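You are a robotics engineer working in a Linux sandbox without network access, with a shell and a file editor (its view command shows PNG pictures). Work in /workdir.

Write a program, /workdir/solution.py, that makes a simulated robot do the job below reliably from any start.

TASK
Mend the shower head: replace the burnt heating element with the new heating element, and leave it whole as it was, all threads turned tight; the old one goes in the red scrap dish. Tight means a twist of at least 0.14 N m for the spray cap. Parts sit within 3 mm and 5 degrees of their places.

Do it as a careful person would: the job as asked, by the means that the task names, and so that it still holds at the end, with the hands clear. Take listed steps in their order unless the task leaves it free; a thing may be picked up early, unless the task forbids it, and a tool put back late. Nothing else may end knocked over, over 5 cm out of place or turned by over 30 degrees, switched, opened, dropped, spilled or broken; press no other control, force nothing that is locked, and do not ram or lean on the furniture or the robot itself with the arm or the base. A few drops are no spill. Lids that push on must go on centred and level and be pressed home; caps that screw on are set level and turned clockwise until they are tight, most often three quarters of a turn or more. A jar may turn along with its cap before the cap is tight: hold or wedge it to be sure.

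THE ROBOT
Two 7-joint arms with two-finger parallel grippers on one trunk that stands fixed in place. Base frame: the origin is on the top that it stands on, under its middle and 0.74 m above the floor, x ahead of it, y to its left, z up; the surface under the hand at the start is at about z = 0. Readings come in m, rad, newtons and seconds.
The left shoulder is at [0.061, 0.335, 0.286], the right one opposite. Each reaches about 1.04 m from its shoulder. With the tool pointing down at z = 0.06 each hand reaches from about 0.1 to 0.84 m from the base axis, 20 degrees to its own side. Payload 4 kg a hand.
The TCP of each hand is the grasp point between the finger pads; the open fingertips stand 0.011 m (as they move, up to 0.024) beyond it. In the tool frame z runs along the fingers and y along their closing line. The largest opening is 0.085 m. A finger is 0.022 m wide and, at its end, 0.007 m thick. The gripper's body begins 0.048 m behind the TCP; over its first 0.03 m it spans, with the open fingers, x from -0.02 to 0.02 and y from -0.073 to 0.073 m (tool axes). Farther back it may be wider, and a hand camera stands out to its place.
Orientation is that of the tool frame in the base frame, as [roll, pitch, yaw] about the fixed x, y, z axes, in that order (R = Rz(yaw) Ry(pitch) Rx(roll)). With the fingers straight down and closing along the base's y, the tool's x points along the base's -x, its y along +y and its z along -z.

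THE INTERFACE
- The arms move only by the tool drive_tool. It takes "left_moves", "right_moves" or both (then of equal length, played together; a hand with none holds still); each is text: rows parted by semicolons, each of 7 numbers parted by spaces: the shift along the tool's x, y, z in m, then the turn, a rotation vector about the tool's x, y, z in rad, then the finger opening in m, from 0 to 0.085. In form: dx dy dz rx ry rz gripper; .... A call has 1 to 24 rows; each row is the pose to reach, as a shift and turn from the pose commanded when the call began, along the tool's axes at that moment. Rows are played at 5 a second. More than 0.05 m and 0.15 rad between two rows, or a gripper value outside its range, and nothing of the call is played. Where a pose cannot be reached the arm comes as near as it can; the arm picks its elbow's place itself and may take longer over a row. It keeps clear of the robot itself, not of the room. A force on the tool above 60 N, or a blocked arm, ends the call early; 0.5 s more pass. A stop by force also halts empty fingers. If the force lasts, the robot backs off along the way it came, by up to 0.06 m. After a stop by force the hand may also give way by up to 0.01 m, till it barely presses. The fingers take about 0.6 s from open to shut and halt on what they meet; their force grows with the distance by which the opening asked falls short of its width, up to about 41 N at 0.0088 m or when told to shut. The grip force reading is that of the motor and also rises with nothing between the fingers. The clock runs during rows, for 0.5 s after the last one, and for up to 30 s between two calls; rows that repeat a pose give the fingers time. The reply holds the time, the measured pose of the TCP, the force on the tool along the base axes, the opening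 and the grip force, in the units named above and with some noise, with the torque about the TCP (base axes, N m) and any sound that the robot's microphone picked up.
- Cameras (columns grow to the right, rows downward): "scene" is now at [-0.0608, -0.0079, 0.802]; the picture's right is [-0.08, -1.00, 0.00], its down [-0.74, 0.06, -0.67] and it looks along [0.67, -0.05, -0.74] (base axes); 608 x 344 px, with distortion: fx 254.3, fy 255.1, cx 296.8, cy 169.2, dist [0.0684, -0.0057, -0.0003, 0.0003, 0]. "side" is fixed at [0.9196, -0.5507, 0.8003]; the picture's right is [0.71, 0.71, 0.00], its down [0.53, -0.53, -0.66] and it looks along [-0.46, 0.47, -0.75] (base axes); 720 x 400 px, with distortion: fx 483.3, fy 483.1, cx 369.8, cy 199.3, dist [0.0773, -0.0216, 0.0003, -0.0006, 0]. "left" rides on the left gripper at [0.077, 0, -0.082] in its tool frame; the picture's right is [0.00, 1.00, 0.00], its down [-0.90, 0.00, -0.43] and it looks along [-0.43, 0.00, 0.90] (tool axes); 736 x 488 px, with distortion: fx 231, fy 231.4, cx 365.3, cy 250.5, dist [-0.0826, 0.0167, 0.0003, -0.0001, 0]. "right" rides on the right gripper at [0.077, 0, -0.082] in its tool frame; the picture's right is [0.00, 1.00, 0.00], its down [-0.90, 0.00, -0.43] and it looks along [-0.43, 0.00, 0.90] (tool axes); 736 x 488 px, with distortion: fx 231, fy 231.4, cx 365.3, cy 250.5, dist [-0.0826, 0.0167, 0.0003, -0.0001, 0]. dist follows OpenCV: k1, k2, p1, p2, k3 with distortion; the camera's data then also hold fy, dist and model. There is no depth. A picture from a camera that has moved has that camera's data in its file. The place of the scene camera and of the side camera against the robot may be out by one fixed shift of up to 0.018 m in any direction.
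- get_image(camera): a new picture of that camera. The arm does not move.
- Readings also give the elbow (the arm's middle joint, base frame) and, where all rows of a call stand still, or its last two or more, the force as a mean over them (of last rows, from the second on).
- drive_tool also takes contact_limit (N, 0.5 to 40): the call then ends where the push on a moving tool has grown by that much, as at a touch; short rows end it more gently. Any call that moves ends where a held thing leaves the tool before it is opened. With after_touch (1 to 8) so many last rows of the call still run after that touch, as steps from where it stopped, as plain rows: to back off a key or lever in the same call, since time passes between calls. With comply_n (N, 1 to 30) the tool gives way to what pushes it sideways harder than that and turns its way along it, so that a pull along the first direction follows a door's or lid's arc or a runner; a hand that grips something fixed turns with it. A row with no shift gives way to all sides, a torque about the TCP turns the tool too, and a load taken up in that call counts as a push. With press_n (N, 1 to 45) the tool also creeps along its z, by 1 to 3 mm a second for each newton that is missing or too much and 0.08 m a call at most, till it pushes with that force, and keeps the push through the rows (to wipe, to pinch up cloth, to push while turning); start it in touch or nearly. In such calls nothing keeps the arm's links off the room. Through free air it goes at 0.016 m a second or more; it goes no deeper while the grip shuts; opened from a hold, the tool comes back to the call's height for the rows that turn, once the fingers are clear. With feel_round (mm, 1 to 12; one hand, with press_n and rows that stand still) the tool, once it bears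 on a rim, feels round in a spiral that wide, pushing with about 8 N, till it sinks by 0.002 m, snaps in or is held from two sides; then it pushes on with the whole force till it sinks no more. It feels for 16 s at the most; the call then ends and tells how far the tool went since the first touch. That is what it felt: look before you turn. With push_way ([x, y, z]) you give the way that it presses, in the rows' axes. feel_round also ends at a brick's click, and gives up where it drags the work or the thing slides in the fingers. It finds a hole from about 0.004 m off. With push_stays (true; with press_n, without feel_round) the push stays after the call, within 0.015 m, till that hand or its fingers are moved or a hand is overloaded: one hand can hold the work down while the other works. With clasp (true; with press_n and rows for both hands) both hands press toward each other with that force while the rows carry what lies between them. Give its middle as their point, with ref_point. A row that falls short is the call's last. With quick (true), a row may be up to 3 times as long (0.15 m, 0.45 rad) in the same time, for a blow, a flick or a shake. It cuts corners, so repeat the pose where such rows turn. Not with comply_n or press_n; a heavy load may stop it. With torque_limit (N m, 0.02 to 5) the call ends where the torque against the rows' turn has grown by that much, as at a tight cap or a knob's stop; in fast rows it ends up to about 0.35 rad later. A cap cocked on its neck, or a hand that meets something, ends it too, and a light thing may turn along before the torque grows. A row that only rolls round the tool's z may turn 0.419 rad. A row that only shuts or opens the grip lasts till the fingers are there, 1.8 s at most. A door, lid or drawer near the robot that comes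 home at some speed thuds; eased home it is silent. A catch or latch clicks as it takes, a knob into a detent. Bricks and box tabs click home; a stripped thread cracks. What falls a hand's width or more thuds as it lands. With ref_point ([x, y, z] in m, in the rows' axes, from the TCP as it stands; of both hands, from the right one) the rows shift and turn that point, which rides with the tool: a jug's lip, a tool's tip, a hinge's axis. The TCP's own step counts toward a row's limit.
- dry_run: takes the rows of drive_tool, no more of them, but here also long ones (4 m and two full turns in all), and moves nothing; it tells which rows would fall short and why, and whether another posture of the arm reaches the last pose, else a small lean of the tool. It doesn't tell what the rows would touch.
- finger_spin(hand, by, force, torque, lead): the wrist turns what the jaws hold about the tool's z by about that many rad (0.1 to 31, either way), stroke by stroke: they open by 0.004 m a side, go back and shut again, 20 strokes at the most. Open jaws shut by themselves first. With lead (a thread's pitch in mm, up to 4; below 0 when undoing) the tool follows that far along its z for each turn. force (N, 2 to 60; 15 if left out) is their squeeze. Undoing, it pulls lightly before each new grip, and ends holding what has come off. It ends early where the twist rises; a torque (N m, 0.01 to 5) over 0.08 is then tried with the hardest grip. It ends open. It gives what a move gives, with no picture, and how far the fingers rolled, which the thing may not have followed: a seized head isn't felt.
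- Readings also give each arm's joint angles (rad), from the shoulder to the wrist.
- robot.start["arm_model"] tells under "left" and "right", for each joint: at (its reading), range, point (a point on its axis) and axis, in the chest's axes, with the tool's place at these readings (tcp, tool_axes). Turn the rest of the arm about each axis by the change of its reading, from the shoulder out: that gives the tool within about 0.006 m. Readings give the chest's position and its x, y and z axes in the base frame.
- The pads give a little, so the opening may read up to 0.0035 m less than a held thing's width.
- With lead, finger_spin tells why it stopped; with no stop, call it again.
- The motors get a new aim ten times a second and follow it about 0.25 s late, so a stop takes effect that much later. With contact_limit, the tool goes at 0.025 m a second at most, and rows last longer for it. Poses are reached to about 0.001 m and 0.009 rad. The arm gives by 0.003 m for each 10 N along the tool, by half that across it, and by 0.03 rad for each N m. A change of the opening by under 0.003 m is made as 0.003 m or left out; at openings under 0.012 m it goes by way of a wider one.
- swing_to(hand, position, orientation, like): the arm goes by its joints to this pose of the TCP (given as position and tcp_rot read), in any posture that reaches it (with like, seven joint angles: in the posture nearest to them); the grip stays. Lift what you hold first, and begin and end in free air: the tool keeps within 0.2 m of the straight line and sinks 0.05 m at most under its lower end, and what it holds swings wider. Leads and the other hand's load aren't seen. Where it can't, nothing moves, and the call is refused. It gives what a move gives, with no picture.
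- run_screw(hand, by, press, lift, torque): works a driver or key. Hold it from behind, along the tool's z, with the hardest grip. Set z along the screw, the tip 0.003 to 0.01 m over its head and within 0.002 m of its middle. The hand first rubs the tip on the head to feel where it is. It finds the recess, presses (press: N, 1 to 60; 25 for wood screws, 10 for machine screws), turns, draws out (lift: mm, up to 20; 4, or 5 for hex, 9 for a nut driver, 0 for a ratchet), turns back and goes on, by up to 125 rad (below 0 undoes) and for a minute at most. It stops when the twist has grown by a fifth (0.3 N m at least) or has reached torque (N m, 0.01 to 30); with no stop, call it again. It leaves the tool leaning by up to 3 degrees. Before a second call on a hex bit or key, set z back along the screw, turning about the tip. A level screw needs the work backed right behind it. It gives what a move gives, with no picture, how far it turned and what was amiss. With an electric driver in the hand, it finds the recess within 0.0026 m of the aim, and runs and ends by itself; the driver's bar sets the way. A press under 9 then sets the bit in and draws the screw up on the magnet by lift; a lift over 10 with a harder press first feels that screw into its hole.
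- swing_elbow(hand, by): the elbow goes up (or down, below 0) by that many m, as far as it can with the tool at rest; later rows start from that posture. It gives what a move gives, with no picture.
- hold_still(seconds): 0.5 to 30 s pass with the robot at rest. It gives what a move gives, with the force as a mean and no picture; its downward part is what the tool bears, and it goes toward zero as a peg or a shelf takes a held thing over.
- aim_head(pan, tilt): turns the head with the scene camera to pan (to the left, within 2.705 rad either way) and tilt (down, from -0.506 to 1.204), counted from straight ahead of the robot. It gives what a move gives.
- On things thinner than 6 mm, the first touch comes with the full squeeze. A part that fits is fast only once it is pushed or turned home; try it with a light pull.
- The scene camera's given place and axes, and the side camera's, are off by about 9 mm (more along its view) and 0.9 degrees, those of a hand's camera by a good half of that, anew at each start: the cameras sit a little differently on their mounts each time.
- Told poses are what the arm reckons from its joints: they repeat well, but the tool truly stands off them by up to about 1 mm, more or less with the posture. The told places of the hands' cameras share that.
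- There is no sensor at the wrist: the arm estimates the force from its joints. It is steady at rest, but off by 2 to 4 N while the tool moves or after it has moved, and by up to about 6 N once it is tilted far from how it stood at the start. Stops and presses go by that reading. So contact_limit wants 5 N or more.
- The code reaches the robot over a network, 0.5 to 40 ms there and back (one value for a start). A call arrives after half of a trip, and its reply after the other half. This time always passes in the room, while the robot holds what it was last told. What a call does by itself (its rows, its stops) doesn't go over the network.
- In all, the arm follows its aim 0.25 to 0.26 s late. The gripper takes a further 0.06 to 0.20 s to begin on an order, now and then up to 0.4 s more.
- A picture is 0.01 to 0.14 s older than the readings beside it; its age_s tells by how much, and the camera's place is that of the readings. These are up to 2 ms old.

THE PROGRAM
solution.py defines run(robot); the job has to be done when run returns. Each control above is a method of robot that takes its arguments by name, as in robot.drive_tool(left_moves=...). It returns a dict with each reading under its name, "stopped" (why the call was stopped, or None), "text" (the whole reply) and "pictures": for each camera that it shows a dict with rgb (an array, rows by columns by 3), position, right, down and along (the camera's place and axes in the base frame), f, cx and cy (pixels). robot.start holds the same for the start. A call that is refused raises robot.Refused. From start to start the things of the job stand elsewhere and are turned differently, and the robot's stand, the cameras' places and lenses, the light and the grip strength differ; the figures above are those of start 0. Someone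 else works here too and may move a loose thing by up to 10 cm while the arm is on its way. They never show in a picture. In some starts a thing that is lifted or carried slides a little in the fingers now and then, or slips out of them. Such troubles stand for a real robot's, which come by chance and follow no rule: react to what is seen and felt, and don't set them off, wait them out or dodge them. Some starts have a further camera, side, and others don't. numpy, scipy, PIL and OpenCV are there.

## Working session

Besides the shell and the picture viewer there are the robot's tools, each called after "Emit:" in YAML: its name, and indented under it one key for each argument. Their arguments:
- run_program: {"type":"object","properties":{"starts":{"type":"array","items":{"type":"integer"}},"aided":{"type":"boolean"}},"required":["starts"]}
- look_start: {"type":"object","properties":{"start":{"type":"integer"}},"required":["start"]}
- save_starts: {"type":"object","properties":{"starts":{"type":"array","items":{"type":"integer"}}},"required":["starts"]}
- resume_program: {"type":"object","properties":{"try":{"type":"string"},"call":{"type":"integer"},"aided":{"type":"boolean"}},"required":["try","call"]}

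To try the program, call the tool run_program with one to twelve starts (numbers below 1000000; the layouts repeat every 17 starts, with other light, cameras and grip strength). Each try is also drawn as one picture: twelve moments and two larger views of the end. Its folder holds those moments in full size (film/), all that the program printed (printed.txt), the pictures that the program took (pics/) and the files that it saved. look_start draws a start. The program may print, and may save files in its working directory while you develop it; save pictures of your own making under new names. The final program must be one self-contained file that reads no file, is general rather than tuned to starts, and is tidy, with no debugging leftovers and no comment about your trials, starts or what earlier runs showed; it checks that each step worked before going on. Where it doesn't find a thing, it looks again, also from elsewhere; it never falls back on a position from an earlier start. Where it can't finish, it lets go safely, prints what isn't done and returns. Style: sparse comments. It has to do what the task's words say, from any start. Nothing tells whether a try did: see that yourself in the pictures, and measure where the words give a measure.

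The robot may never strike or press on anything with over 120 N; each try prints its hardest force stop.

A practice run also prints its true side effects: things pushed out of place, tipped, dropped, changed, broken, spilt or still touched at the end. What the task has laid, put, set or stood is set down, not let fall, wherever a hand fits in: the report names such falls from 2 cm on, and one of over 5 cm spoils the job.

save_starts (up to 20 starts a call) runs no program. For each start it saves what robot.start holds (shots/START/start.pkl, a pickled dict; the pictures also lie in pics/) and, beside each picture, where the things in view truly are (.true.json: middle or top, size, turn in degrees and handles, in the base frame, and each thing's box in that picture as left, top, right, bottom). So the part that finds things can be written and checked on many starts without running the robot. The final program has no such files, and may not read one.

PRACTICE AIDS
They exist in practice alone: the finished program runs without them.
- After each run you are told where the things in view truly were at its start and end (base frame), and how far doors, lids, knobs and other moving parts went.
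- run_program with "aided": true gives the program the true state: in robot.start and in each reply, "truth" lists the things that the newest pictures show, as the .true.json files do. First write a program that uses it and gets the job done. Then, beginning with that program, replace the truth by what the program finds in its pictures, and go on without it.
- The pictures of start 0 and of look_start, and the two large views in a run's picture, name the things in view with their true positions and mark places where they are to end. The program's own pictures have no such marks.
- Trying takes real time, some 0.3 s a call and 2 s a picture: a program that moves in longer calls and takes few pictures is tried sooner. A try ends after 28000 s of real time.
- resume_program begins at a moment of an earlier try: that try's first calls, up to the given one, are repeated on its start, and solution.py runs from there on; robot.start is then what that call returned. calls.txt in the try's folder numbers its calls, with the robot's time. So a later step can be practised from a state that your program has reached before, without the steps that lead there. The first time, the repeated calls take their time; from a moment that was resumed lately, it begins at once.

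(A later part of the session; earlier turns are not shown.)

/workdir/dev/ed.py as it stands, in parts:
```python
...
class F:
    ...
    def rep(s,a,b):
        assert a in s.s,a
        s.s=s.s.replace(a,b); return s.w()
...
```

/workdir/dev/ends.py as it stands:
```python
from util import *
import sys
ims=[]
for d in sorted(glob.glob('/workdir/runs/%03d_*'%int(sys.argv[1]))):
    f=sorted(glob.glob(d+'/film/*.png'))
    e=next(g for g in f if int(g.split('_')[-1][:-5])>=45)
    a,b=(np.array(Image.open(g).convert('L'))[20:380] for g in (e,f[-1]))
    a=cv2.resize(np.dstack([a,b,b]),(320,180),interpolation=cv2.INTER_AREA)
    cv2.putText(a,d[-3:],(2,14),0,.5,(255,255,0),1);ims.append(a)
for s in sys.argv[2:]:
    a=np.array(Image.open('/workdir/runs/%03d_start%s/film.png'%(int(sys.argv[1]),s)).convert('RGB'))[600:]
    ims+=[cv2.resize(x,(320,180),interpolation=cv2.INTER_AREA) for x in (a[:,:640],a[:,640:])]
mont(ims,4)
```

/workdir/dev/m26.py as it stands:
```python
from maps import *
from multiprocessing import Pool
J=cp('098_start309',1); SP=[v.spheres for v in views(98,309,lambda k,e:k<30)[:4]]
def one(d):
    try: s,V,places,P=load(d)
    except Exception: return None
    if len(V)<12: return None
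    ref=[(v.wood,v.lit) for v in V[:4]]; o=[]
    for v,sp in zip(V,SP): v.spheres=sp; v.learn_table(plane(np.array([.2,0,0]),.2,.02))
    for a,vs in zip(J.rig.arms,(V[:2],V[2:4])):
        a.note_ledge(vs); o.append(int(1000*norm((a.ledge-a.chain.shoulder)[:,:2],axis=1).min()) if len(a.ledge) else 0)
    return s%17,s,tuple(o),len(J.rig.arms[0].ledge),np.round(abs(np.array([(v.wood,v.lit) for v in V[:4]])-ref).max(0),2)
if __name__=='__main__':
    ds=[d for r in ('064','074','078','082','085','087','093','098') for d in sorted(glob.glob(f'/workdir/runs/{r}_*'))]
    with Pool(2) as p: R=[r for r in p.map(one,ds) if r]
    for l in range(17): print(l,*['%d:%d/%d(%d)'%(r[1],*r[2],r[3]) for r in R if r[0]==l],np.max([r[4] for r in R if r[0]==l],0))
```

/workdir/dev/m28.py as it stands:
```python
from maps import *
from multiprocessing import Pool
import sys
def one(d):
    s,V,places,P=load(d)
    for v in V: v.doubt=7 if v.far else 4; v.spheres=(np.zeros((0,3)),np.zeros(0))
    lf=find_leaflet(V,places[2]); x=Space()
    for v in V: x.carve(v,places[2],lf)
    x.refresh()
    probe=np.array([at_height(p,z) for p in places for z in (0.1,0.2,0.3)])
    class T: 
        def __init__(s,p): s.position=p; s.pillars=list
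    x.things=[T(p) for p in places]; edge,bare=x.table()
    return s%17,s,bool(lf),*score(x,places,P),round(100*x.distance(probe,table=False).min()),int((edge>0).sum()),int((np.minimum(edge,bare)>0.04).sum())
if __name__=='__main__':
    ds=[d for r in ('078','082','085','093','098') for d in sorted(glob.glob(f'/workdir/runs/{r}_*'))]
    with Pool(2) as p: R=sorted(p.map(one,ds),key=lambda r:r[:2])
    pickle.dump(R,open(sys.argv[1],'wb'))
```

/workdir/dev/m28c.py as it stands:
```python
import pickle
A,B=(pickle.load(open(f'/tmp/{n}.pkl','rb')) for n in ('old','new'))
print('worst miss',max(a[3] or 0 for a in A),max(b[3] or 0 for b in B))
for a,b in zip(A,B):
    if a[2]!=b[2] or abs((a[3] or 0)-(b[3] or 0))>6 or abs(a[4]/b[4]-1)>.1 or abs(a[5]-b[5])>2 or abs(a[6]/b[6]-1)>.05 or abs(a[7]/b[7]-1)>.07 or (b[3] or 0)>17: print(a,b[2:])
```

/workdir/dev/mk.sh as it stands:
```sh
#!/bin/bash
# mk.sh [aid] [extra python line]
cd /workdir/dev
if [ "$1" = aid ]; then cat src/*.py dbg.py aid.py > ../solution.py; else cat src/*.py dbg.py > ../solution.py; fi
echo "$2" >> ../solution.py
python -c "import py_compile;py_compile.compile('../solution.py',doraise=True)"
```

```bash
cd /workdir/dev && cat src/c_view.py src/d_space.py; cat maps.py m29.py
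```

```text
class View:
    """A picture with the pose of its camera, and the spheres that block its sight."""

    def __init__(self, picture, spheres, doubt=4):
        self.rgb = picture['rgb'].astype(np.float32)
        red, green, blue = np.log(cv2.GaussianBlur(self.rgb, (0, 0), 1) + 4).transpose(2, 0, 1)
        self.warmth, self.green, self.light = red - blue, green - (red + blue) / 2, (red + green + blue) / 3
        self.red = red - green
        self.spheres, self.clear = spheres, np.ones(self.light.shape, np.float32)
        self.doubt = doubt  # pixels by which the told pose may be out
        axes = np.column_stack([picture[name] for name in ('right', 'down', 'along')])
        self.told = np.array(picture['position']), turn(turn_vector(axes))
        self.position, self.axes = self.told
        self.focal = np.array([picture['f'], picture.get('fy', picture['f'])])
        self.centre = np.array([picture['cx'], picture['cy']])
        self.dist = np.array(picture.get('dist', [0] * 5), float)
        self.size = np.array(self.rgb.shape[1::-1])

    def mount(self, error):
        """Corrects the told pose by a shift and a turn in the camera's own axes."""
        position, axes = self.told
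        self.position, self.axes = position + axes @ error[:3], axes @ turn(error[3:])
        return self

    def project(self, points):
        """Pixels of points, and whether they lie in the picture."""
        local = (points - self.position) @ self.axes
        depth = np.maximum(local[..., 2], 1e-3)
        x, y = (local[..., 0] / depth).clip(-3, 3), (local[..., 1] / depth).clip(-3, 3)
        k1, k2, p1, p2, k3 = self.dist
        r2 = x * x + y * y
        gain = 1 + r2 * (k1 + r2 * (k2 + r2 * k3)) + 2 * p1 * y + 2 * p2 * x
        pixels = np.stack([x * gain + p2 * r2, y * gain + p1 * r2], -1) * self.focal + self.centre
        inside = (depth > 0.01) & (r2 < 6) & (pixels >= 0).all(-1) & (pixels <= self.size - 1).all(-1)
        return pixels, inside

    def on_plane(self, pixels, position, rotation):
        """Where the rays of pixels meet the x-y plane of a frame, in that frame."""
        flat = cv2.undistortPoints(((pixels - self.centre) / self.focal)[:, None], np.eye(3), self.dist)[:, 0]
        rays = np.column_stack([flat, np.ones(len(flat))]) @ self.axes.T @ rotation
        eye = (self.position - position) @ rotation
        return (eye - rays * eye[2] / np.minimum(rays[:, 2:], -1e-3))[:, :2]

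    @cached_property
    def dots(self):
        """Pixels of small spots that are darker than all that is round them."""
        grey = np.log(self.rgb.mean(2) + 4)
        fine = cv2.GaussianBlur(grey, (0, 0), 0.9)
        depth = cv2.GaussianBlur(grey, (0, 0), 2.2) - fine
        lone = cv2.erode(fine, cv2.circle(np.zeros((7, 7), np.uint8), (3, 3), 3, 1)) - fine > 0.05
        rows, columns = np.argwhere((lone & (depth == cv2.dilate(depth, np.ones((5, 5)))))[1:-1, 1:-1]).T + 1
        before, after = (np.array([depth[rows, columns + k], depth[rows + k, columns]]) for k in (-1, 1))
        offsets = (before - after) / (before + after - 2 * depth[rows, columns] - 1e-9) / 2
        return np.r_[([columns, rows] + offsets).T, [[0, 0]]]

    def sample(self, image, points):
        pixels, inside = self.project(points)
        return lookup(np.asarray(image, np.float32), pixels) * inside

    def sees(self, points):
        """Whether points are in the picture and not behind an arm or its load."""
        rays = points.reshape(-1, 3) - self.position
        length = norm(rays, axis=1, keepdims=True)
        centres = self.spheres[0] - self.position
        along = rays / length @ centres.T
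        hidden = (along > 0) & (along < length) & ((centres ** 2).sum(1) - along ** 2 < self.spheres[1] ** 2)
        return (self.sample(self.clear, points) > 0.99) & ~hidden.any(1).reshape(points.shape[:-1])

    def hide(self, solids, margin=1):
        for solid in solids:
            self.clear[solid.shade(self, margin)] = 0
        return self

    def learn_table(self, points):
        """Takes the table's warmth and brightness from points that mostly lie on it, else from what looks alike."""
        bright = (self.light > np.percentile(self.light, 80) - 0.9) & (self.clear > 0)
        alike = bright & (self.warmth > 0.25) & (abs(self.green - 0.05) < 0.1)
        points = points[self.sample(alike, points) > 0.99]
        self.wood, self.lit = (np.median(self.sample(image, points) if len(points) > 10 else np.r_[usual, image[alike]])
                               for image, usual in ((self.warmth, 0.45), (self.light, 5)))
        return self

    def mask(self, colour):
        warmth, green, light = self.warmth - self.wood, self.green, self.light - self.lit
        pale = (self.warmth < 0.55 * self.wood) & (abs(green) < 0.13)
        return {'red': lambda: (green < -0.2) & (warmth > 0),
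                'green': lambda: (green > 0.22) & (warmth < 0),
                'white': lambda: pale & (light > -0.35) & (warmth > -0.48),
                'blue': lambda: (warmth < -0.85) & (green < 0.22),
                'orange': lambda: (warmth > 0.5) & (green > -0.2) & (self.red > 0.3),
                'black': lambda: (warmth < -0.15) & (light < -0.55),
                'bright': lambda: light > -0.6,
                'wood': lambda: (self.warmth > 0.68 * self.wood) & (warmth < 0.22) & (abs(green - 0.05) < 0.1),
                'backdrop': lambda: (self.warmth > 0.68 * self.wood) | (green > 0.13)}[colour]()

    @cached_property
    def print_marks(self):
        """Up to 1 on pale paper with print, and -1 on the table or the floor."""
        backdrop, bright = self.mask('backdrop'), self.mask('bright') * self.clear
        ink = bright * ~backdrop * (cv2.morphologyEx(self.light, cv2.MORPH_BLACKHAT, np.ones((9, 9))) > 0.06)
        return cv2.blur(bright * np.where(backdrop, -1, 4 * cv2.blur(ink, (25, 25))).clip(-1, 1), (5, 5))

    def spots(self, colour, radius, near, within):
        """How well each place at the height of `near` fits a round patch of a colour."""
        cell = max(radius / 8, 0.002)
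        grid = plane(near, within + 2 * radius, cell)
        patch = self.sample(self.mask(colour), grid)
        patch[patch > 0] *= self.sees(grid[patch > 0])
        r = norm(plane(np.zeros(3), 2 * radius, cell), axis=2) / radius
        inner, outer = r < 1, (r > 1.5) & (r < 1.9)
        score = cv2.filter2D(patch, -1, inner / inner.sum() - outer / outer.sum())
        nearness = np.interp(norm(grid - near, axis=2), [0, within], [1, 0.4], right=0)
        return grid, ndimage.gaussian_filter(score, 2) * nearness

    def circles(self, channel, edges, near, within):
        """How well each place at the height of `near` fits the middle of edges (radius, contrast)."""
        grid, offsets = plane(near, within + 0.06, 0.0015), plane(np.zeros(3), 0.06, 0.0015)
        slopes = np.gradient(ndimage.gaussian_filter(self.sample(getattr(self, channel), grid), 0.7))
        slopes /= np.hypot(*slopes) + 0.02
        r = norm(offsets, axis=2) + 1e-9
        rings = sum(-np.sign(contrast) * np.exp(-((r - radius) / 0.0015) ** 2) for radius, contrast in edges)
        score = sum(cv2.filter2D(slopes[k], -1, rings * offsets[..., k] / r) for k in (0, 1)) / abs(rings).sum()
        return grid, score * (norm(grid - near, axis=2) < within)


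def lookup(image, pixels):
    return ndimage.map_coordinates(image, [pixels[..., 1], pixels[..., 0]], order=1, mode='nearest')


def plane(centre, reach, cell):
    steps = cell * np.arange(-int(reach / cell), int(reach / cell) + 1)
    return centre + np.stack(np.meshgrid(steps, steps, [0], indexing='ij'), -1)[:, :, 0]


def peaks(*maps):
    """The places at which maps of (grid, score) peak, the highest first."""
    score = np.max([score for _, score in maps], 0)
    found = (score == ndimage.maximum_filter(score, 9)) & (score > 0.08)
    return list(maps[0][0][found][np.argsort(-score[found])])


class Space:
    """The room round the robot. What no camera has looked through counts as taken."""

    CELL, ORIGIN, SHAPE = 0.015, np.array([-0.6, -1.2, 0.0]), (122, 161, 44)
    CEILING, OVERHANG = 0.48, 0.38

    def __init__(self):
        self.grid = self.ORIGIN + self.CELL * np.moveaxis(np.indices(self.SHAPE), 0, -1)
        self.ground = self.grid[:, :, 0]
        self.taken = self.grid[..., 2] <= self.CEILING
        self.wood, self.plain = np.zeros((2, *self.SHAPE[:2]))
        self.things = []
        self.refresh()

    def refresh(self):
        level = int(self.OVERHANG / self.CELL)
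        self.taken[..., level:] = np.logical_and.accumulate(self.taken[..., level:], 2)
        labels, _ = ndimage.label(self.taken)
        self.taken &= np.isin(labels, labels[..., :3]) | large_parts(self.taken, 2000)
        outside, inside = (ndimage.distance_transform_edt(mask) for mask in (~self.taken, self.taken))
        self.field = self.CELL * (outside - inside)

    def carve(self, view, shower, leaflet):
        """Frees what surely lies in front of table, floor, flat things, shower and leaflet."""
        rings = [at_height(shower, z) + r * heading(around(16)) for r, z in ((0.135, 0.02), (0.075, 0.11))]
        backdrop = view.mask('backdrop').astype(np.uint8)
        pixels, inside = view.project(np.concatenate(rings))
        if inside.any():
            cv2.fillConvexPoly(backdrop, cv2.convexHull(pixels[inside].astype(np.int32)), 1)
        if leaflet:
            planes = ConvexHull(leaflet.points).equations
            planes = planes[planes @ [*view.position, 1] > 0]
            ahead = (self.grid @ planes[:, :3].T + planes[:, 3] > 0.02).any(-1)
            self.free(view, backdrop | leaflet.shade(view, 3 * view.doubt) & view.mask('bright'), ahead)
            backdrop &= ~leaflet.shade(view, 1)
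        self.free(view, backdrop, True)
        # The table's grain runs one way, while the floor is speckled.
        speckle = view.sample(cv2.blur(np.sqrt(abs(cv2.cornerMinEigenVal(view.light, 5))), (5, 5)), self.ground)
        wood = view.sample(view.mask('wood') * backdrop * view.clear, self.ground) > 0.99
        if wood.any():
            self.wood += wood
            self.plain += wood & (speckle < np.sqrt(np.percentile(speckle[wood], [10, 80]).prod()).clip(0.011, 0.016))

    def free(self, view, backdrop, cells):
        backdrop = large_parts(cv2.morphologyEx(backdrop, cv2.MORPH_CLOSE, np.ones((3, 3))), 2500) * view.clear
        sure = cv2.distanceTransform(backdrop.astype(np.uint8), cv2.DIST_L2, 3) > view.doubt
        self.taken[self.taken & cells] = view.sample(sure, self.grid[self.taken & cells]) < 0.5

    def table(self):
        """For each ground cell, the distances to the table's edge and to whatever lies on it."""
        plain = ndimage.binary_opening(self.plain > 0.55 * self.wood, iterations=2)
        labels, _ = ndimage.label(plain)
        near = np.min([norm(self.ground - at_height(t.position, 0), axis=2) for t in self.things], 0) < 0.2
        cells = np.argwhere(plain & np.isin(labels, labels[near]) & large_parts(plain, 100))
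        top = np.zeros(plain.shape, np.uint8)
        if len(cells):
            cv2.fillConvexPoly(top, cv2.convexHull(cells[:, ::-1].astype(np.int32)), 1)
        return [self.CELL * ndimage.distance_transform_edt(m) for m in (top, self.wood > 0)]

    def distance(self, points, ignored=(), table=True):
        cells = np.moveaxis((points - self.ORIGIN) / self.CELL, -1, 0)
        gap = ndimage.map_coordinates(self.field, cells, order=1, mode='nearest')
        if table:
            gap = np.minimum(gap, points[..., 2])
        for thing in self.things:
            if thing not in ignored:
                for top, radius in thing.pillars():
                    aside, above = norm(points[..., :2] - top[:2], axis=-1) - radius, points[..., 2] - top[2]
                    within = np.maximum(aside, above).clip(None, 0)
                    gap = np.minimum(gap, np.hypot(aside.clip(0), above.clip(0)) + within)
        return gap


def find_leaflet(views, work):
    """The solid of a printed board that leans back on its foot and faces the work, if there is one."""
    slope, half, foot = np.array([-0.153, 0, 0.265]), np.array([0, 0.21, 0]), np.array([-0.193, 0, 0])
    face = slope / 2 + 0.95 * lattice(7, 2) @ [slope / 2, half]
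    samples = np.r_[face, 0.95 * lattice(9, 1) * half - 0.05 * foot]
    weights = np.where(samples[:, 2] > 0, 1, -0.8) / len(face)
    places, steps = plane(work, 0.6, 0.05).reshape(-1, 3), lattice(5, 3) * [0.04, 0.04, 0.25]
    guesses = np.array([at_height(p, azimuth(work - p) + angle) for p in places for angle in np.linspace(-1, 1, 7)])
    for scale, keep in ((1, 8), (0.5, 3), (0.25, 1), (0.12, 1), (0, 1)):
        positions, rotations, scores = guesses * [1, 1, 0], turn(guesses * UP), 0
        points = positions[:, None] + samples @ rotations.transpose(0, 2, 1)
        for view in views:
            rays = view.position - points.mean(1)
            facing = 3 * (rays * (rotations @ [0.87, 0, 0.5])).sum(1) / norm(rays, axis=1)
            scores += facing.clip(0, 1) * (view.sample(view.print_marks, points) @ weights) / view.doubt ** 2
        best = np.argsort(-scores)[:keep]
        guesses = (guesses[best, None] + scale * steps).reshape(-1, 3)
    solid = Solid([corner + side * half for corner in (0, slope, foot) for side in (-1, 1)])
    return solid.moved(positions[best[0]], rotations[best[0]]) if scores.max() > 0.04 else None


def large_parts(mask, least):
    labels, _ = ndimage.label(mask)
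    return (np.bincount(labels.ravel()) >= least)[labels] & (labels > 0)


from off import *
import os
TR={s:tru(s) for s in range(17)}
TRIES=[d for r in ('063','064','074','078') for d in sorted(glob.glob(f'/workdir/runs/{r}_*'))]
def load(d):
    s=int(d.split('start')[1]); T=TR[s%17]
    fs=[f for f in sorted(glob.glob(d+'/pics/*.png')) if not os.path.basename(f).startswith('000')][:12]
    places=[at_height(np.array(T[n].get('centre',T[n].get('top')),float),0) for n in ('shower scrap','new heating element','spray cap')]
    V=[]
    for f in fs:
        j=json.load(open(f[:-4]+'.json')); j['rgb']=np.array(Image.open(f).convert('RGB'))
        v=View(j,None); v.far='scene' in f; v.name=os.path.basename(f)[:-4]
        if not v.far:
            C=np.column_stack([[0,1,0],[-0.9026,0,-0.4305],[-0.4305,0,0.9026]]); R=v.axes@C.T; p=v.position-R@[0.077,0,-0.082]
            v.hide([x.moved(p,R) for x in gripper_solids(0 if len(V) in (0,2) else 0.085)],12)
        v.learn_table(np.concatenate([p+0.12*heading(around(30)) for p in places])); V.append(v)
    L=T.get('shower leaflet'); P=None
    if L:
        u,w=np.meshgrid(np.linspace(-.21,.21,29),np.linspace(0.25,1,16))
        P=np.stack([u,-0.0965+w*0.153,0.265*w],-1).reshape(-1,3)@turn(np.radians(L['yaw'])*UP).T+at_height(np.array(L['centre']),0)
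    return s,V,places,P
def build(V,places):
    sp=Space()
    for v in V: sp.carve(v,7 if v.far else 4,places[2])
    sp.refresh(); return sp
def score(sp,places,P):
    zone=(norm(sp.ground-places[2],axis=2)<0.5)
    vol=int(sp.taken[zone].sum())
    return (round(1000*sp.distance(P,table=False).max()) if P is not None else None),vol
if __name__=='__main__':
    o=[]
    for d in TRIES:
        s,V,places,P=load(d); o.append((s%17,s,*score(build(V,places),places,P)))
    for l in range(17): print('L%d'%l,[x[1:] for x in o if x[0]==l])
from maps import *
import sys
s,V,places,P=load(glob.glob('/workdir/runs/'+sys.argv[1])[0]); ims=[]
for v in V: v.doubt=7 if v.far else 4; v.spheres=(np.zeros((0,3)),np.zeros(0))
lf=find_leaflet(V,places[2])
for v in V:
    x=Space(); x.carve(v,places[2],lf); x.refresh(); d=x.distance(P,table=False)
    print(v.name,'%.2f %.2f'%(v.wood,v.lit),round(1000*d.max()),end=' | ')
    im=v.rgb.copy(); im[v.mask('backdrop')]*=[1,1,.3]
    for q in v.project(P[d>0])[0]: cv2.circle(im,tuple(q.astype(int).tolist()),1,(255,0,0),-1)
    if v.project(lf.points)[1].any(): cv2.polylines(im,[lf.contour(v)[1].astype(np.int32)],True,(0,255,255))
    ims.append((d.max(),len(ims),im))
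mont([i[2] for i in sorted(ims)[::-1][:4]],2)
```

```bash
cd /workdir/dev && cat ed.py && python - <<'E'
from ed import F
f=F('c_')
f.rep("""        alike = bright & (self.warmth > 0.25) & (abs(self.green - 0.05) < 0.1)
""","""        alike = bright & (abs(self.green - 0.05) < 0.1)
        alike &= self.warmth > np.clip(0.6 * np.percentile(np.r_[0.45, self.warmth[alike]], 75), 0.13, 0.25)
""")
f.rep("""        pale = (self.warmth < 0.55 * self.wood) & (abs(green) < 0.13)
""","""        fading = -warmth / max(self.wood, 0.38)
        pale = (fading > 0.45) & (abs(green) < 0.13)
""")
f.rep("(self.warmth > 0.68 * self.wood) & (warmth < 0.22)","(fading < 0.32) & (warmth < 0.22)")
f.rep("(self.warmth > 0.68 * self.wood) | (green > 0.13)","(fading < 0.32) | (green > 0.13)")
E
./mk.sh x "" >/dev/null; sed -n 74,97p src/c_view.py; time python m28.py /tmp/new.pkl; python m28c.py
```

```text
import re
class F:
    def __init__(s,n):
        import glob
        s.f=glob.glob('/workdir/dev/src/%s_*.py'%n)[0]; s.s=open(s.f).read()
    def rep(s,a,b):
        assert a in s.s,a
        s.s=s.s.replace(a,b); return s.w()
    def sub(s,name,new,cls=None):
        o=s.s.index('class '+cls) if cls else 0
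        m=re.compile(r'^    def %s\(.*?\n(?=\n    def |\n\n|\Z)'%name,re.S|re.M).search(s.s,o); assert m,name
        s.s=s.s[:m.start()]+new.lstrip('\n')+s.s[m.end()+(not new):]; return s.w()
    def w(s): open(s.f,'w').write(s.s); return s
    def learn_table(self, points):
        """Takes the table's warmth and brightness from points that mostly lie on it, else from what looks alike."""
        bright = (self.light > np.percentile(self.light, 80) - 0.9) & (self.clear > 0)
        alike = bright & (self.warmth > 0.25) & (abs(self.green - 0.05) < 0.1)
        points = points[self.sample(alike, points) > 0.99]
        self.wood, self.lit = (np.median(self.sample(image, points) if len(points) > 10 else np.r_[usual, image[alike]])
                               for image, usual in ((self.warmth, 0.45), (self.light, 5)))
        return self

    def mask(self, colour):
        warmth, green, light = self.warmth - self.wood, self.green, self.light - self.lit
        pale = (self.warmth < 0.55 * self.wood) & (abs(green) < 0.13)
        return {'red': lambda: (green < -0.2) & (warmth > 0),
                'green': lambda: (green > 0.22) & (warmth < 0),
                'white': lambda: pale & (light > -0.35) & (warmth > -0.48),
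                'blue': lambda: (warmth < -0.85) & (green < 0.22),
                'orange': lambda: (warmth > 0.5) & (green > -0.2) & (self.red > 0.3),
                'black': lambda: (warmth < -0.15) & (light < -0.55),
                'bright': lambda: light > -0.6,
                'wood': lambda: (self.warmth > 0.68 * self.wood) & (warmth < 0.22) & (abs(green - 0.05) < 0.1),
                'backdrop': lambda: (self.warmth > 0.68 * self.wood) | (green > 0.13)}[colour]()

    @cached_property
    def print_marks(self):
worst miss 24 45
(8, 297, True, 24, 11718, 13, 4382, 2669) (True, 45, 7564, 13, 4405, 2605)
(8, 314, True, -6, 2612, 23, 4508, 2646) (True, -6, 3573, 14, 4526, 2655)
(11, 300, True, 4, 6348, 22, 4752, 2934) (True, 4, 6294, 17, 4752, 2940)
(16, 237, True, 5, 8120, 13, 3505, 1872) (True, 5, 8106, 13, 4803, 2620)Traceback (most recent call last):
  File "<stdin>", line 2, in <module>
  File "/workdir/dev/ed.py", line 5, in __init__
    s.f=glob.glob('/workdir/dev/src/%s_*.py'%n)[0]; s.s=open(s.f).read()
        ~~~~~~~~~~~~~~~~~~~~~~~~~~~~~~~~~~~~~~~^^^
IndexError: list index out of range

real	2m20.277s
user	4m24.012s
sys	0m9.346s
```

```bash
cd /workdir/dev && cp /tmp/new.pkl /tmp/mid.pkl && python - <<'E'
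from ed import F
f=F('c')
f.rep("""        alike = bright & (self.warmth > 0.25) & (abs(self.green - 0.05) < 0.1)
""","""        alike = bright & (abs(self.green - 0.05) < 0.1)
        alike &= self.warmth > np.clip(0.6 * np.percentile(np.r_[0.45, self.warmth[alike]], 75), 0.13, 0.25)
""")
f.rep("""        pale = (self.warmth < 0.55 * self.wood) & (abs(green) < 0.13)
""","""        fading = -warmth / max(self.wood, 0.38)
        pale = (fading > 0.45) & (abs(green) < 0.13)
""")
f.rep("(self.warmth > 0.68 * self.wood) & (warmth < 0.22)","(fading < 0.32) & (warmth < 0.22)")
f.rep("(self.warmth > 0.68 * self.wood) | (green > 0.13)","(fading < 0.32) | (green > 0.13)")
E
./mk.sh x "" >/dev/null; python m28.py /tmp/new.pkl; python m28c.py; python m26.py | tail -25
```

```text
worst miss 24 13
(1, 273, True, None, 10228, 11, 3777, 2187) (True, None, 9056, 11, 5068, 2821)
(4, 310, True, -10, 8044, 20, 3624, 2313) (True, -6, 4121, 26, 4598, 3020)
(5, 311, True, -3, 6925, 15, 4055, 2324) (True, -3, 5371, 19, 4004, 2319)
(6, 261, True, 5, 14118, 12, 4232, 2397) (True, -10, 6634, 22, 4239, 2564)
(8, 297, True, 24, 11718, 13, 4382, 2669) (True, 3, 1863, 26, 4549, 2871)
(8, 314, True, -6, 2612, 23, 4508, 2646) (True, -7, 2358, 24, 4526, 2716)
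(9, 298, True, -6, 11016, 12, 3719, 2108) (True, -6, 5603, 20, 3671, 2132)
(12, 301, True, 3, 6966, 20, 4631, 2730) (True, 4, 5808, 22, 4592, 2851)
(15, 270, True, None, 16117, 15, 4911, 2735) (True, None, 8335, 16, 4994, 2802)
(16, 237, True, 5, 8120, 13, 3505, 1872) (True, 5, 8020, 13, 4803, 2622)
0 204:0/0(0) 221:0/0(0) 272:0/0(0) 306:0/0(0) [0.09 0.38]
1 205:0/0(0) 222:0/0(0) 273:0/0(0) 290:0/0(0) 307:0/0(0) [0.02 0.1 ]
2 206:90/0(303) 223:85/0(313) 240:98/0(296) 274:98/0(306) 291:89/0(312) 308:91/0(289) [0.12 0.17]
3 207:85/0(299) 224:75/0(316) 241:85/0(288) 258:87/0(295) 275:87/0(292) 292:90/0(308) 309:98/0(294) [0.12 0.19]
4 208:0/0(0) 225:0/0(0) 242:0/0(0) 276:0/0(0) 293:0/0(0) 310:0/0(0) [0.06 0.39]
5 209:86/0(302) 226:98/0(285) 260:83/0(289) 277:91/0(278) 294:90/0(302) 311:83/0(302) [0.13 0.22]
6 210:0/0(0) 227:0/0(0) 244:0/0(0) 261:0/0(0) 278:0/0(0) 295:0/0(0) 312:0/0(0) [0.09 0.43]
7 211:0/0(0) 228:0/0(0) 262:0/0(0) 279:0/0(0) 296:0/0(0) 313:0/0(0) [0.13 0.14]
8 212:0/0(0) 229:0/0(0) 263:0/0(0) 280:0/0(0) 297:0/0(0) 314:0/0(0) [0.1  0.39]
9 213:0/0(0) 230:0/0(0) 264:0/0(0) 281:0/0(0) 298:0/0(0) 315:0/0(0) [0.14 0.47]
10 214:0/0(0) 231:0/0(0) 265:0/0(0) 299:0/0(0) 316:0/0(0) [0.08 0.31]
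11 215:0/0(0) 232:0/0(0) 266:0/0(0) 300:0/0(0) [0.09 0.4 ]
12 216:0/0(0) 233:0/0(0) 267:0/0(0) 284:0/0(0) 301:0/0(0) [0.09 0.42]
13 217:72/0(329) 268:90/0(312) 302:90/0(308) [0.1  0.22]
14 218:83/0(319) 269:96/0(308) 286:83/0(325) 303:76/0(313) [0.12 0.18]
15 219:0/0(0) 270:0/0(0) 304:0/0(0) [0.11 0.14]
16 220:0/0(0) 237:0/0(0) 271:0/0(0) 305:0/0(0) [0.11 0.56]
```

Emit:
run_program:
  starts: [309,297,317,318,319,320,321,322,323,324,325,326]

```text
start 309: the program ran to its end; ended at 816 s after 487 calls; force stops 0; side effects: none; picture: runs/099_start309/film.png
truly, at the start (base frame, m): shower body middle [0.534, -0.041, 0.033], turned 24.0 degrees; new heating element middle [0.663, 0.177, 0.026], turned 49.0 degrees; spray cap middle [0.555, -0.032, 0.084], turned 24.0 degrees; shower scrap top [0.375, -0.134, 0.004], turned 45.0 degrees; shower leaflet middle [0.319, 0.283, 0.133], turned 39.0 degrees; red scrap dish middle [0.375, -0.134, 0.013], turned 45.0 degrees; small green tray middle [0.663, 0.177, 0.006], turned 49.0 degrees
truly, at the end (base frame, m): shower body middle [0.535, -0.041, 0.033], turned 24.0 degrees; new heating element middle [0.556, -0.032, 0.058], turned 24.0 degrees; spray cap middle [0.556, -0.032, 0.084], turned 23.0 degrees; burnt heating element middle [0.373, -0.133, 0.026], turned -22.0 degrees; shower scrap top [0.375, -0.134, 0.004], turned 45.0 degrees; guava middle [0.061, 0.859, 0.395], turned -45.0 degrees; guava middle [-0.019, 0.811, 0.395], turned -45.0 degrees; medicine box middle [-0.055, 0.928, 0.404], turned 43.0 degrees; syrup box middle [-0.008, 0.973, 0.409], turned 47.0 degrees
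truly, parts that move: syrup box flap turns from 0 (shut) to 150 (open) degrees: 4 at the start, 4 to 4 on the way, 4 at the end
   > 364 unload/bear_down/order stopped in row 4 (right hand): the held thing left the tool; the commanded pose is now the measured one
The new element is in, the shower head is shut tight and the burnt element is in the dish.
cpu 58

start 297: the program ran to its end; ended at 655 s after 446 calls; force stops 0; side effects: none; picture: runs/099_start297/film.png
truly, at the start (base frame, m): shower body middle [0.617, -0.266, 0.033], turned -40.0 degrees; new heating element middle [0.829, -0.216, 0.026], turned 9.0 degrees; spray cap middle [0.634, -0.281, 0.084], turned -40.0 degrees; shower scrap top [0.426, -0.194, 0.004], turned 4.0 degrees; shower leaflet middle [0.654, 0.193, 0.133], turned 18.0 degrees; red scrap dish middle [0.426, -0.194, 0.013], turned 4.0 degrees
truly, at the end (base frame, m): shower body middle [0.618, -0.266, 0.033], turned -40.0 degrees; new heating element middle [0.635, -0.281, 0.058], turned -40.0 degrees; spray cap middle [0.635, -0.281, 0.084], turned -42.0 degrees; burnt heating element middle [0.428, -0.195, 0.026], turned -45.0 degrees; shower scrap top [0.427, -0.194, 0.004], turned 4.0 degrees
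truly, parts that move: kitchen light switch slides from 0 (shut) to 4 (open) mm: -0 at the start, -0 to -0 on the way, -0 at the end
   > 333 unload/bear_down/order stopped in row 4 (right hand): the held thing left the tool; the commanded pose is now the measured one
The new element is in, the shower head is shut tight and the burnt element is in the dish.
cpu 29

start 317: the program ran to its end; ended at 696 s after 458 calls; force stops 0; side effects: none; picture: runs/099_start317/film.png
truly, at the start (base frame, m): shower body middle [0.636, -0.151, 0.033], turned -29.0 degrees; new heating element middle [0.855, -0.295, 0.026], turned 15.0 degrees; spray cap middle [0.656, -0.162, 0.084], turned -29.0 degrees; shower scrap top [0.442, -0.223, 0.004], turned -21.0 degrees; shower leaflet middle [0.669, 0.138, 0.133], turned -17.0 degrees; red scrap dish middle [0.442, -0.223, 0.013], turned -21.0 degrees
truly, at the end (base frame, m): shower body middle [0.635, -0.15, 0.033], turned -29.0 degrees; new heating element middle [0.655, -0.161, 0.058], turned -29.0 degrees; spray cap middle [0.655, -0.161, 0.084], turned -27.0 degrees; burnt heating element middle [0.441, -0.223, 0.026], turned -22.0 degrees; shower scrap top [0.442, -0.223, 0.004], turned -21.0 degrees
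truly, parts that move: kitchen light switch slides from 0 (shut) to 4 (open) mm: -0 at the start, -0 to -0 on the way, -0 at the end
The new element is in, the shower head is shut tight and the burnt element is in the dish.
cpu 34

start 318: the program ran to its end; ended at 654 s after 438 calls; force stops 0; side effects: none; picture: runs/099_start318/film.png
truly, at the start (base frame, m): shower body middle [0.616, -0.155, 0.033], turned 5.0 degrees; new heating element middle [0.816, -0.164, 0.026], turned -4.0 degrees; spray cap middle [0.639, -0.153, 0.084], turned 5.0 degrees; shower scrap top [0.422, -0.22, 0.004], turned -1.0 degrees; red scrap dish middle [0.422, -0.22, 0.013], turned -1.0 degrees; shower leaflet middle [0.695, 0.164, 0.133], turned -2.0 degrees
truly, at the end (base frame, m): shower body middle [0.587, -0.154, 0.033], turned 4.0 degrees; new heating element middle [0.61, -0.153, 0.058], turned 4.0 degrees; spray cap middle [0.61, -0.153, 0.084], turned 9.0 degrees; burnt heating element middle [0.422, -0.218, 0.026], turned 67.0 degrees; shower scrap top [0.422, -0.22, 0.004], turned -1.0 degrees
truly, parts that move: kitchen light switch slides from 0 (shut) to 4 (open) mm: -0 at the start, -0 to -0 on the way, -0 at the end
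   > 334 unload/bear_down/order stopped in row 3 (right hand): the held thing left the tool; the commanded pose is now the measured one
The new element is in, the shower head is shut tight and the burnt element is in the dish.
cpu 27

start 319: the program ran to its end; ended at 641 s after 423 calls; force stops 0; side effects: none; picture: runs/099_start319/film.png
truly, at the start (base frame, m): shower body middle [0.497, 0.022, 0.033], turned -4.0 degrees; new heating element middle [0.751, 0.151, 0.026], turned 65.0 degrees; spray cap middle [0.52, 0.02, 0.084], turned -4.0 degrees; shower scrap top [0.363, -0.109, 0.004], turned 33.0 degrees; shower leaflet middle [0.313, 0.304, 0.133], turned 39.0 degrees; red scrap dish middle [0.363, -0.109, 0.013], turned 33.0 degrees; small green tray middle [0.751, 0.151, 0.006], turned 65.0 degrees
truly, at the end (base frame, m): shower body middle [0.497, 0.022, 0.033], turned -4.0 degrees; new heating element middle [0.519, 0.02, 0.058], turned -5.0 degrees; spray cap middle [0.519, 0.02, 0.084], turned -6.0 degrees; burnt heating element middle [0.365, -0.109, 0.026], turned 0.0 degrees; shower scrap top [0.363, -0.11, 0.004], turned 33.0 degrees
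truly, parts that move: syrup box flap turns from 0 (shut) to 150 (open) degrees: 4 at the start, 4 to 4 on the way, 4 at the end
   > 311 unload/bear_down/order stopped in row 4 (left hand): the held thing left the tool; the commanded pose is now the measured one
The new element is in, the shower head is shut tight and the burnt element is in the dish.
cpu 29

start 320: the program ran to its end; ended at 593 s after 386 calls; force stops 0; side effects: none; picture: runs/099_start320/film.png
truly, at the start (base frame, m): shower body middle [0.463, 0.042, 0.033], turned 75.0 degrees; new heating element middle [0.65, 0.172, 0.026], turned 50.0 degrees; spray cap middle [0.469, 0.063, 0.084], turned 75.0 degrees; shower scrap top [0.389, -0.146, 0.004], turned 41.0 degrees; shower leaflet middle [0.3, 0.291, 0.133], turned 40.0 degrees; red scrap dish middle [0.389, -0.146, 0.013], turned 41.0 degrees; small green tray middle [0.65, 0.172, 0.006], turned 50.0 degrees
truly, at the end (base frame, m): shower body middle [0.465, 0.038, 0.033], turned 66.0 degrees; new heating element middle [0.474, 0.059, 0.058], turned 66.0 degrees; spray cap middle [0.474, 0.059, 0.084], turned 67.0 degrees; burnt heating element middle [0.391, -0.145, 0.026], turned 45.0 degrees; shower scrap top [0.389, -0.146, 0.004], turned 41.0 degrees; guava middle [-0.018, 0.811, 0.395], turned -45.0 degrees
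truly, parts that move: syrup box flap turns from 0 (shut) to 150 (open) degrees: 4 at the start, 4 to 4 on the way, 4 at the end; kitchen light switch slides from 0 (shut) to 4 (open) mm: -0 at the start, -0 to -0 on the way, -0 at the end
The new element is in, the shower head is shut tight and the burnt element is in the dish.
cpu 26

start 321: the program ran to its end; ended at 698 s after 453 calls; force stops 0; side effects: none; picture: runs/099_start321/film.png
truly, at the start (base frame, m): shower body middle [0.25, 0.281, 0.033], turned 103.0 degrees; new heating element middle [0.328, 0.535, 0.026], turned 69.0 degrees; spray cap middle [0.245, 0.303, 0.084], turned 103.0 degrees; shower scrap top [0.212, 0.086, 0.004], turned 83.0 degrees; small green tray middle [0.328, 0.535, 0.006], turned 69.0 degrees; red scrap dish middle [0.212, 0.086, 0.013], turned 83.0 degrees
truly, at the end (base frame, m): shower body middle [0.25, 0.281, 0.033], turned 103.0 degrees; new heating element middle [0.245, 0.303, 0.058], turned 103.0 degrees; spray cap middle [0.245, 0.303, 0.084], turned 101.0 degrees; burnt heating element middle [0.212, 0.087, 0.026], turned 113.0 degrees; shower scrap top [0.212, 0.086, 0.004], turned 83.0 degrees
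The new element is in, the shower head is shut tight and the burnt element is in the dish.
cpu 28

start 322: the program ran to its end; ended at 633 s after 410 calls; force stops 0; side effects: none; picture: runs/099_start322/film.png
truly, at the start (base frame, m): shower body middle [0.426, -0.212, 0.033], turned 49.0 degrees; new heating element middle [0.662, -0.285, 0.026], turned -3.0 degrees; spray cap middle [0.441, -0.195, 0.084], turned 49.0 degrees; shower scrap top [0.22, -0.218, 0.004], turned -1.0 degrees; shower leaflet middle [0.468, 0.157, 0.133], turned 4.0 degrees; small green tray middle [0.662, -0.285, 0.006], turned -3.0 degrees
truly, at the end (base frame, m): shower body middle [0.427, -0.212, 0.033], turned 49.0 degrees; new heating element middle [0.442, -0.195, 0.058], turned 49.0 degrees; spray cap middle [0.442, -0.195, 0.084], turned 51.0 degrees; burnt heating element middle [0.22, -0.22, 0.026], turned 68.0 degrees; shower scrap top [0.22, -0.218, 0.004], turned -1.0 degrees
truly, parts that move: kitchen light switch slides from 0 (shut) to 4 (open) mm: -0 at the start, -0 to -0 on the way, -0 at the end; syrup box flap turns from 0 (shut) to 150 (open) degrees: 4 at the start, 4 to 4 on the way, 4 at the end
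   > 297 unload/bear_down/order stopped in row 4 (right hand): the held thing left the tool; the commanded pose is now the measured one
The new element is in, the shower head is shut tight and the burnt element is in the dish.
cpu 33

start 323: the program ran to its end; ended at 633 s after 416 calls; force stops 0; side effects: none; picture: runs/099_start323/film.png
truly, at the start (base frame, m): shower body middle [0.615, -0.154, 0.033], turned 38.0 degrees; new heating element middle [0.841, -0.154, 0.026], turned 24.0 degrees; spray cap middle [0.633, -0.14, 0.084], turned 38.0 degrees; shower scrap top [0.431, -0.183, 0.004], turned 6.0 degrees; shower leaflet middle [0.665, 0.151, 0.133], turned -11.0 degrees; red scrap dish middle [0.431, -0.183, 0.013], turned 6.0 degrees
truly, at the end (base frame, m): shower body middle [0.615, -0.153, 0.033], turned 38.0 degrees; new heating element middle [0.633, -0.139, 0.058], turned 38.0 degrees; spray cap middle [0.633, -0.139, 0.084], turned 36.0 degrees; burnt heating element middle [0.43, -0.185, 0.026], turned 68.0 degrees; shower scrap top [0.431, -0.183, 0.004], turned 6.0 degrees
truly, parts that move: kitchen light switch slides from 0 (shut) to 4 (open) mm: -0 at the start, -0 to -0 on the way, -0 at the end
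The new element is in, the shower head is shut tight and the burnt element is in the dish.
cpu 28

start 324: the program ran to its end; ended at 606 s after 381 calls; force stops 0; side effects: none; picture: runs/099_start324/film.png
truly, at the start (base frame, m): shower body middle [0.237, 0.089, 0.033], turned 75.0 degrees; new heating element middle [0.234, 0.324, 0.026], turned 68.0 degrees; spray cap middle [0.243, 0.111, 0.084], turned 75.0 degrees; shower scrap top [0.169, -0.114, 0.004], turned 90.0 degrees; small green tray middle [0.234, 0.324, 0.006], turned 68.0 degrees; red scrap dish middle [0.169, -0.114, 0.013], turned 90.0 degrees
truly, at the end (base frame, m): shower body middle [0.238, 0.089, 0.033], turned 75.0 degrees; new heating element middle [0.243, 0.111, 0.058], turned 75.0 degrees; spray cap middle [0.243, 0.111, 0.084], turned 77.0 degrees; burnt heating element middle [0.169, -0.112, 0.026], turned 67.0 degrees; shower scrap top [0.169, -0.114, 0.004], turned 90.0 degrees
The new element is in, the shower head is shut tight and the burnt element is in the dish.
cpu 32

start 325: the program ran to its end; ended at 728 s after 453 calls; force stops 0; side effects: none; picture: runs/099_start325/film.png
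truly, at the start (base frame, m): shower body middle [0.577, -0.024, 0.033], turned 31.0 degrees; new heating element middle [0.673, 0.204, 0.026], turned 10.0 degrees; spray cap middle [0.596, -0.012, 0.084], turned 31.0 degrees; shower scrap top [0.363, -0.089, 0.004], turned 55.0 degrees; shower leaflet middle [0.308, 0.275, 0.133], turned 32.0 degrees; red scrap dish middle [0.363, -0.089, 0.013], turned 55.0 degrees; small green tray middle [0.673, 0.204, 0.006], turned 10.0 degrees
truly, at the end (base frame, m): shower body middle [0.577, -0.024, 0.033], turned 31.0 degrees; new heating element middle [0.596, -0.012, 0.058], turned 31.0 degrees; spray cap middle [0.596, -0.012, 0.084], turned 30.0 degrees; burnt heating element middle [0.365, -0.092, 0.026], turned 90.0 degrees; shower scrap top [0.363, -0.089, 0.004], turned 55.0 degrees
truly, parts that move: syrup box flap turns from 0 (shut) to 150 (open) degrees: 4 at the start, 4 to 4 on the way, 4 at the end
The new element is in, the shower head is shut tight and the burnt element is in the dish.
cpu 42

start 326: the program ran to its end; ended at 728 s after 463 calls; force stops 0; side effects: none; picture: runs/099_start326/film.png
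truly, at the start (base frame, m): shower body middle [0.534, -0.041, 0.033], turned 24.0 degrees; new heating element middle [0.663, 0.177, 0.026], turned 49.0 degrees; spray cap middle [0.555, -0.032, 0.084], turned 24.0 degrees; shower scrap top [0.375, -0.134, 0.004], turned 45.0 degrees; shower leaflet middle [0.319, 0.283, 0.133], turned 39.0 degrees; red scrap dish middle [0.375, -0.134, 0.013], turned 45.0 degrees; small green tray middle [0.663, 0.177, 0.006], turned 49.0 degrees
truly, at the end (base frame, m): shower body middle [0.534, -0.04, 0.033], turned 24.0 degrees; new heating element middle [0.555, -0.031, 0.058], turned 24.0 degrees; spray cap middle [0.555, -0.031, 0.084], turned 21.0 degrees; burnt heating element middle [0.373, -0.134, 0.026], turned -22.0 degrees; shower scrap top [0.375, -0.134, 0.004], turned 45.0 degrees
truly, parts that move: syrup box flap turns from 0 (shut) to 150 (open) degrees: 4 at the start, 4 to 4 on the way, 4 at the end
The new element is in, the shower head is shut tight and the burnt element is in the dish.
cpu 54
```

```bash
cd /workdir/dev; python ends.py 099; grep -n -i "body\|moved" ../runs/099_start318/steps.txt | head -30; ls ../runs/099_start318
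```

```text
calls.txt
cp0.pkl
cp1.pkl
cp10.pkl
cp11.pkl
cp12.pkl
cp13.pkl
cp14.pkl
cp15.pkl
cp2.pkl
cp3.pkl
cp4.pkl
cp5.pkl
cp6.pkl
cp7.pkl
cp8.pkl
cp9.pkl
film
film.png
log.pkl
notes.pkl
pics
printed.txt
solution.py
steps.txt
```

View /workdir/v/a.png

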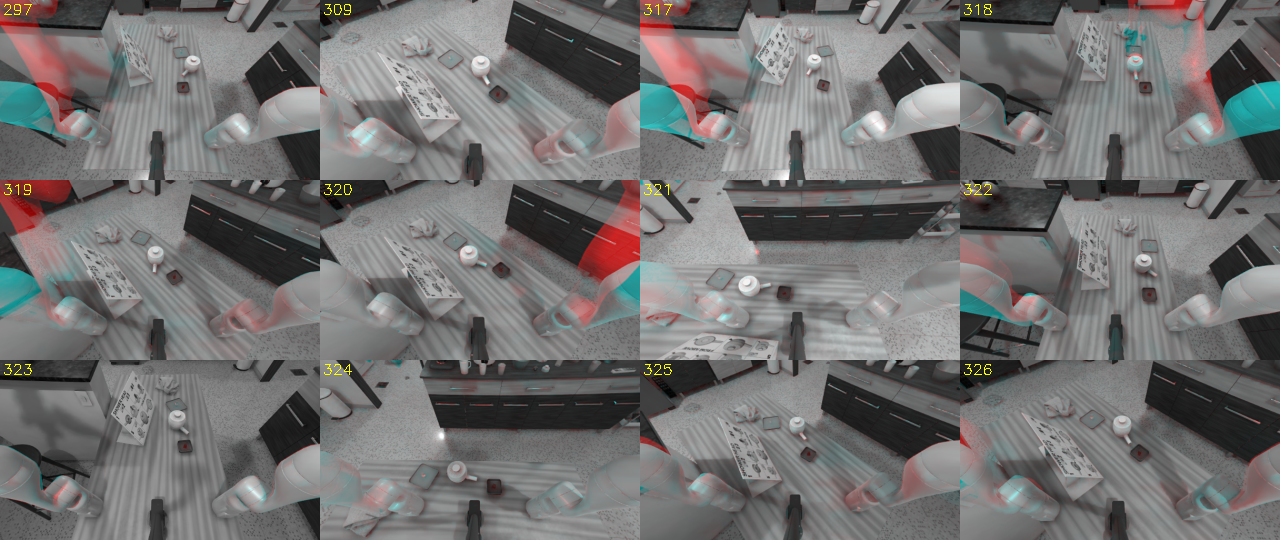

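```bash
cd /workdir/dev && cat ../runs/099_start318/steps.txt | head -40; cat ../runs/099_start318/printed.txt | head; cat ends.py; ls ../runs/099_start318/pics | grep scene.png | tr '\n' ' '
```

```text
[(0, 0), (1, 12), (2, 44), (3, 58), (4, 79), (5, 98), (6, 141), (7, 158), (8, 216), (9, 262), (10, 288), (11, 337), (12, 363), (13, 415), (14, 435), (15, 435)]   > 334 unload/bear_down/order stopped in row 3 (right hand): the held thing left the tool; the commanded pose is now the measured one
The new element is in, the shower head is shut tight and the burnt element is in the dish.
cpu 27
from util import *
import sys
ims=[]
for d in sorted(glob.glob('/workdir/runs/%03d_*'%int(sys.argv[1]))):
    f=sorted(glob.glob(d+'/film/*.png'))
    e=next(g for g in f if int(g.split('_')[-1][:-5])>=45)
    a,b=(np.array(Image.open(g).convert('L'))[20:380] for g in (e,f[-1]))
    a=cv2.resize(np.dstack([a,b,b]),(320,180),interpolation=cv2.INTER_AREA)
    cv2.putText(a,d[-3:],(2,14),0,.5,(255,255,0),1);ims.append(a)
for s in sys.argv[2:]:
    a=np.array(Image.open('/workdir/runs/%03d_start%s/film.png'%(int(sys.argv[1]),s)).convert('RGB'))[600:]
    ims+=[cv2.resize(x,(320,180),interpolation=cv2.INTER_AREA) for x in (a[:,:640],a[:,640:])]
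mont(ims,4)
000_scene.png 027_scene.png 029_scene.png 031_scene.png 
```

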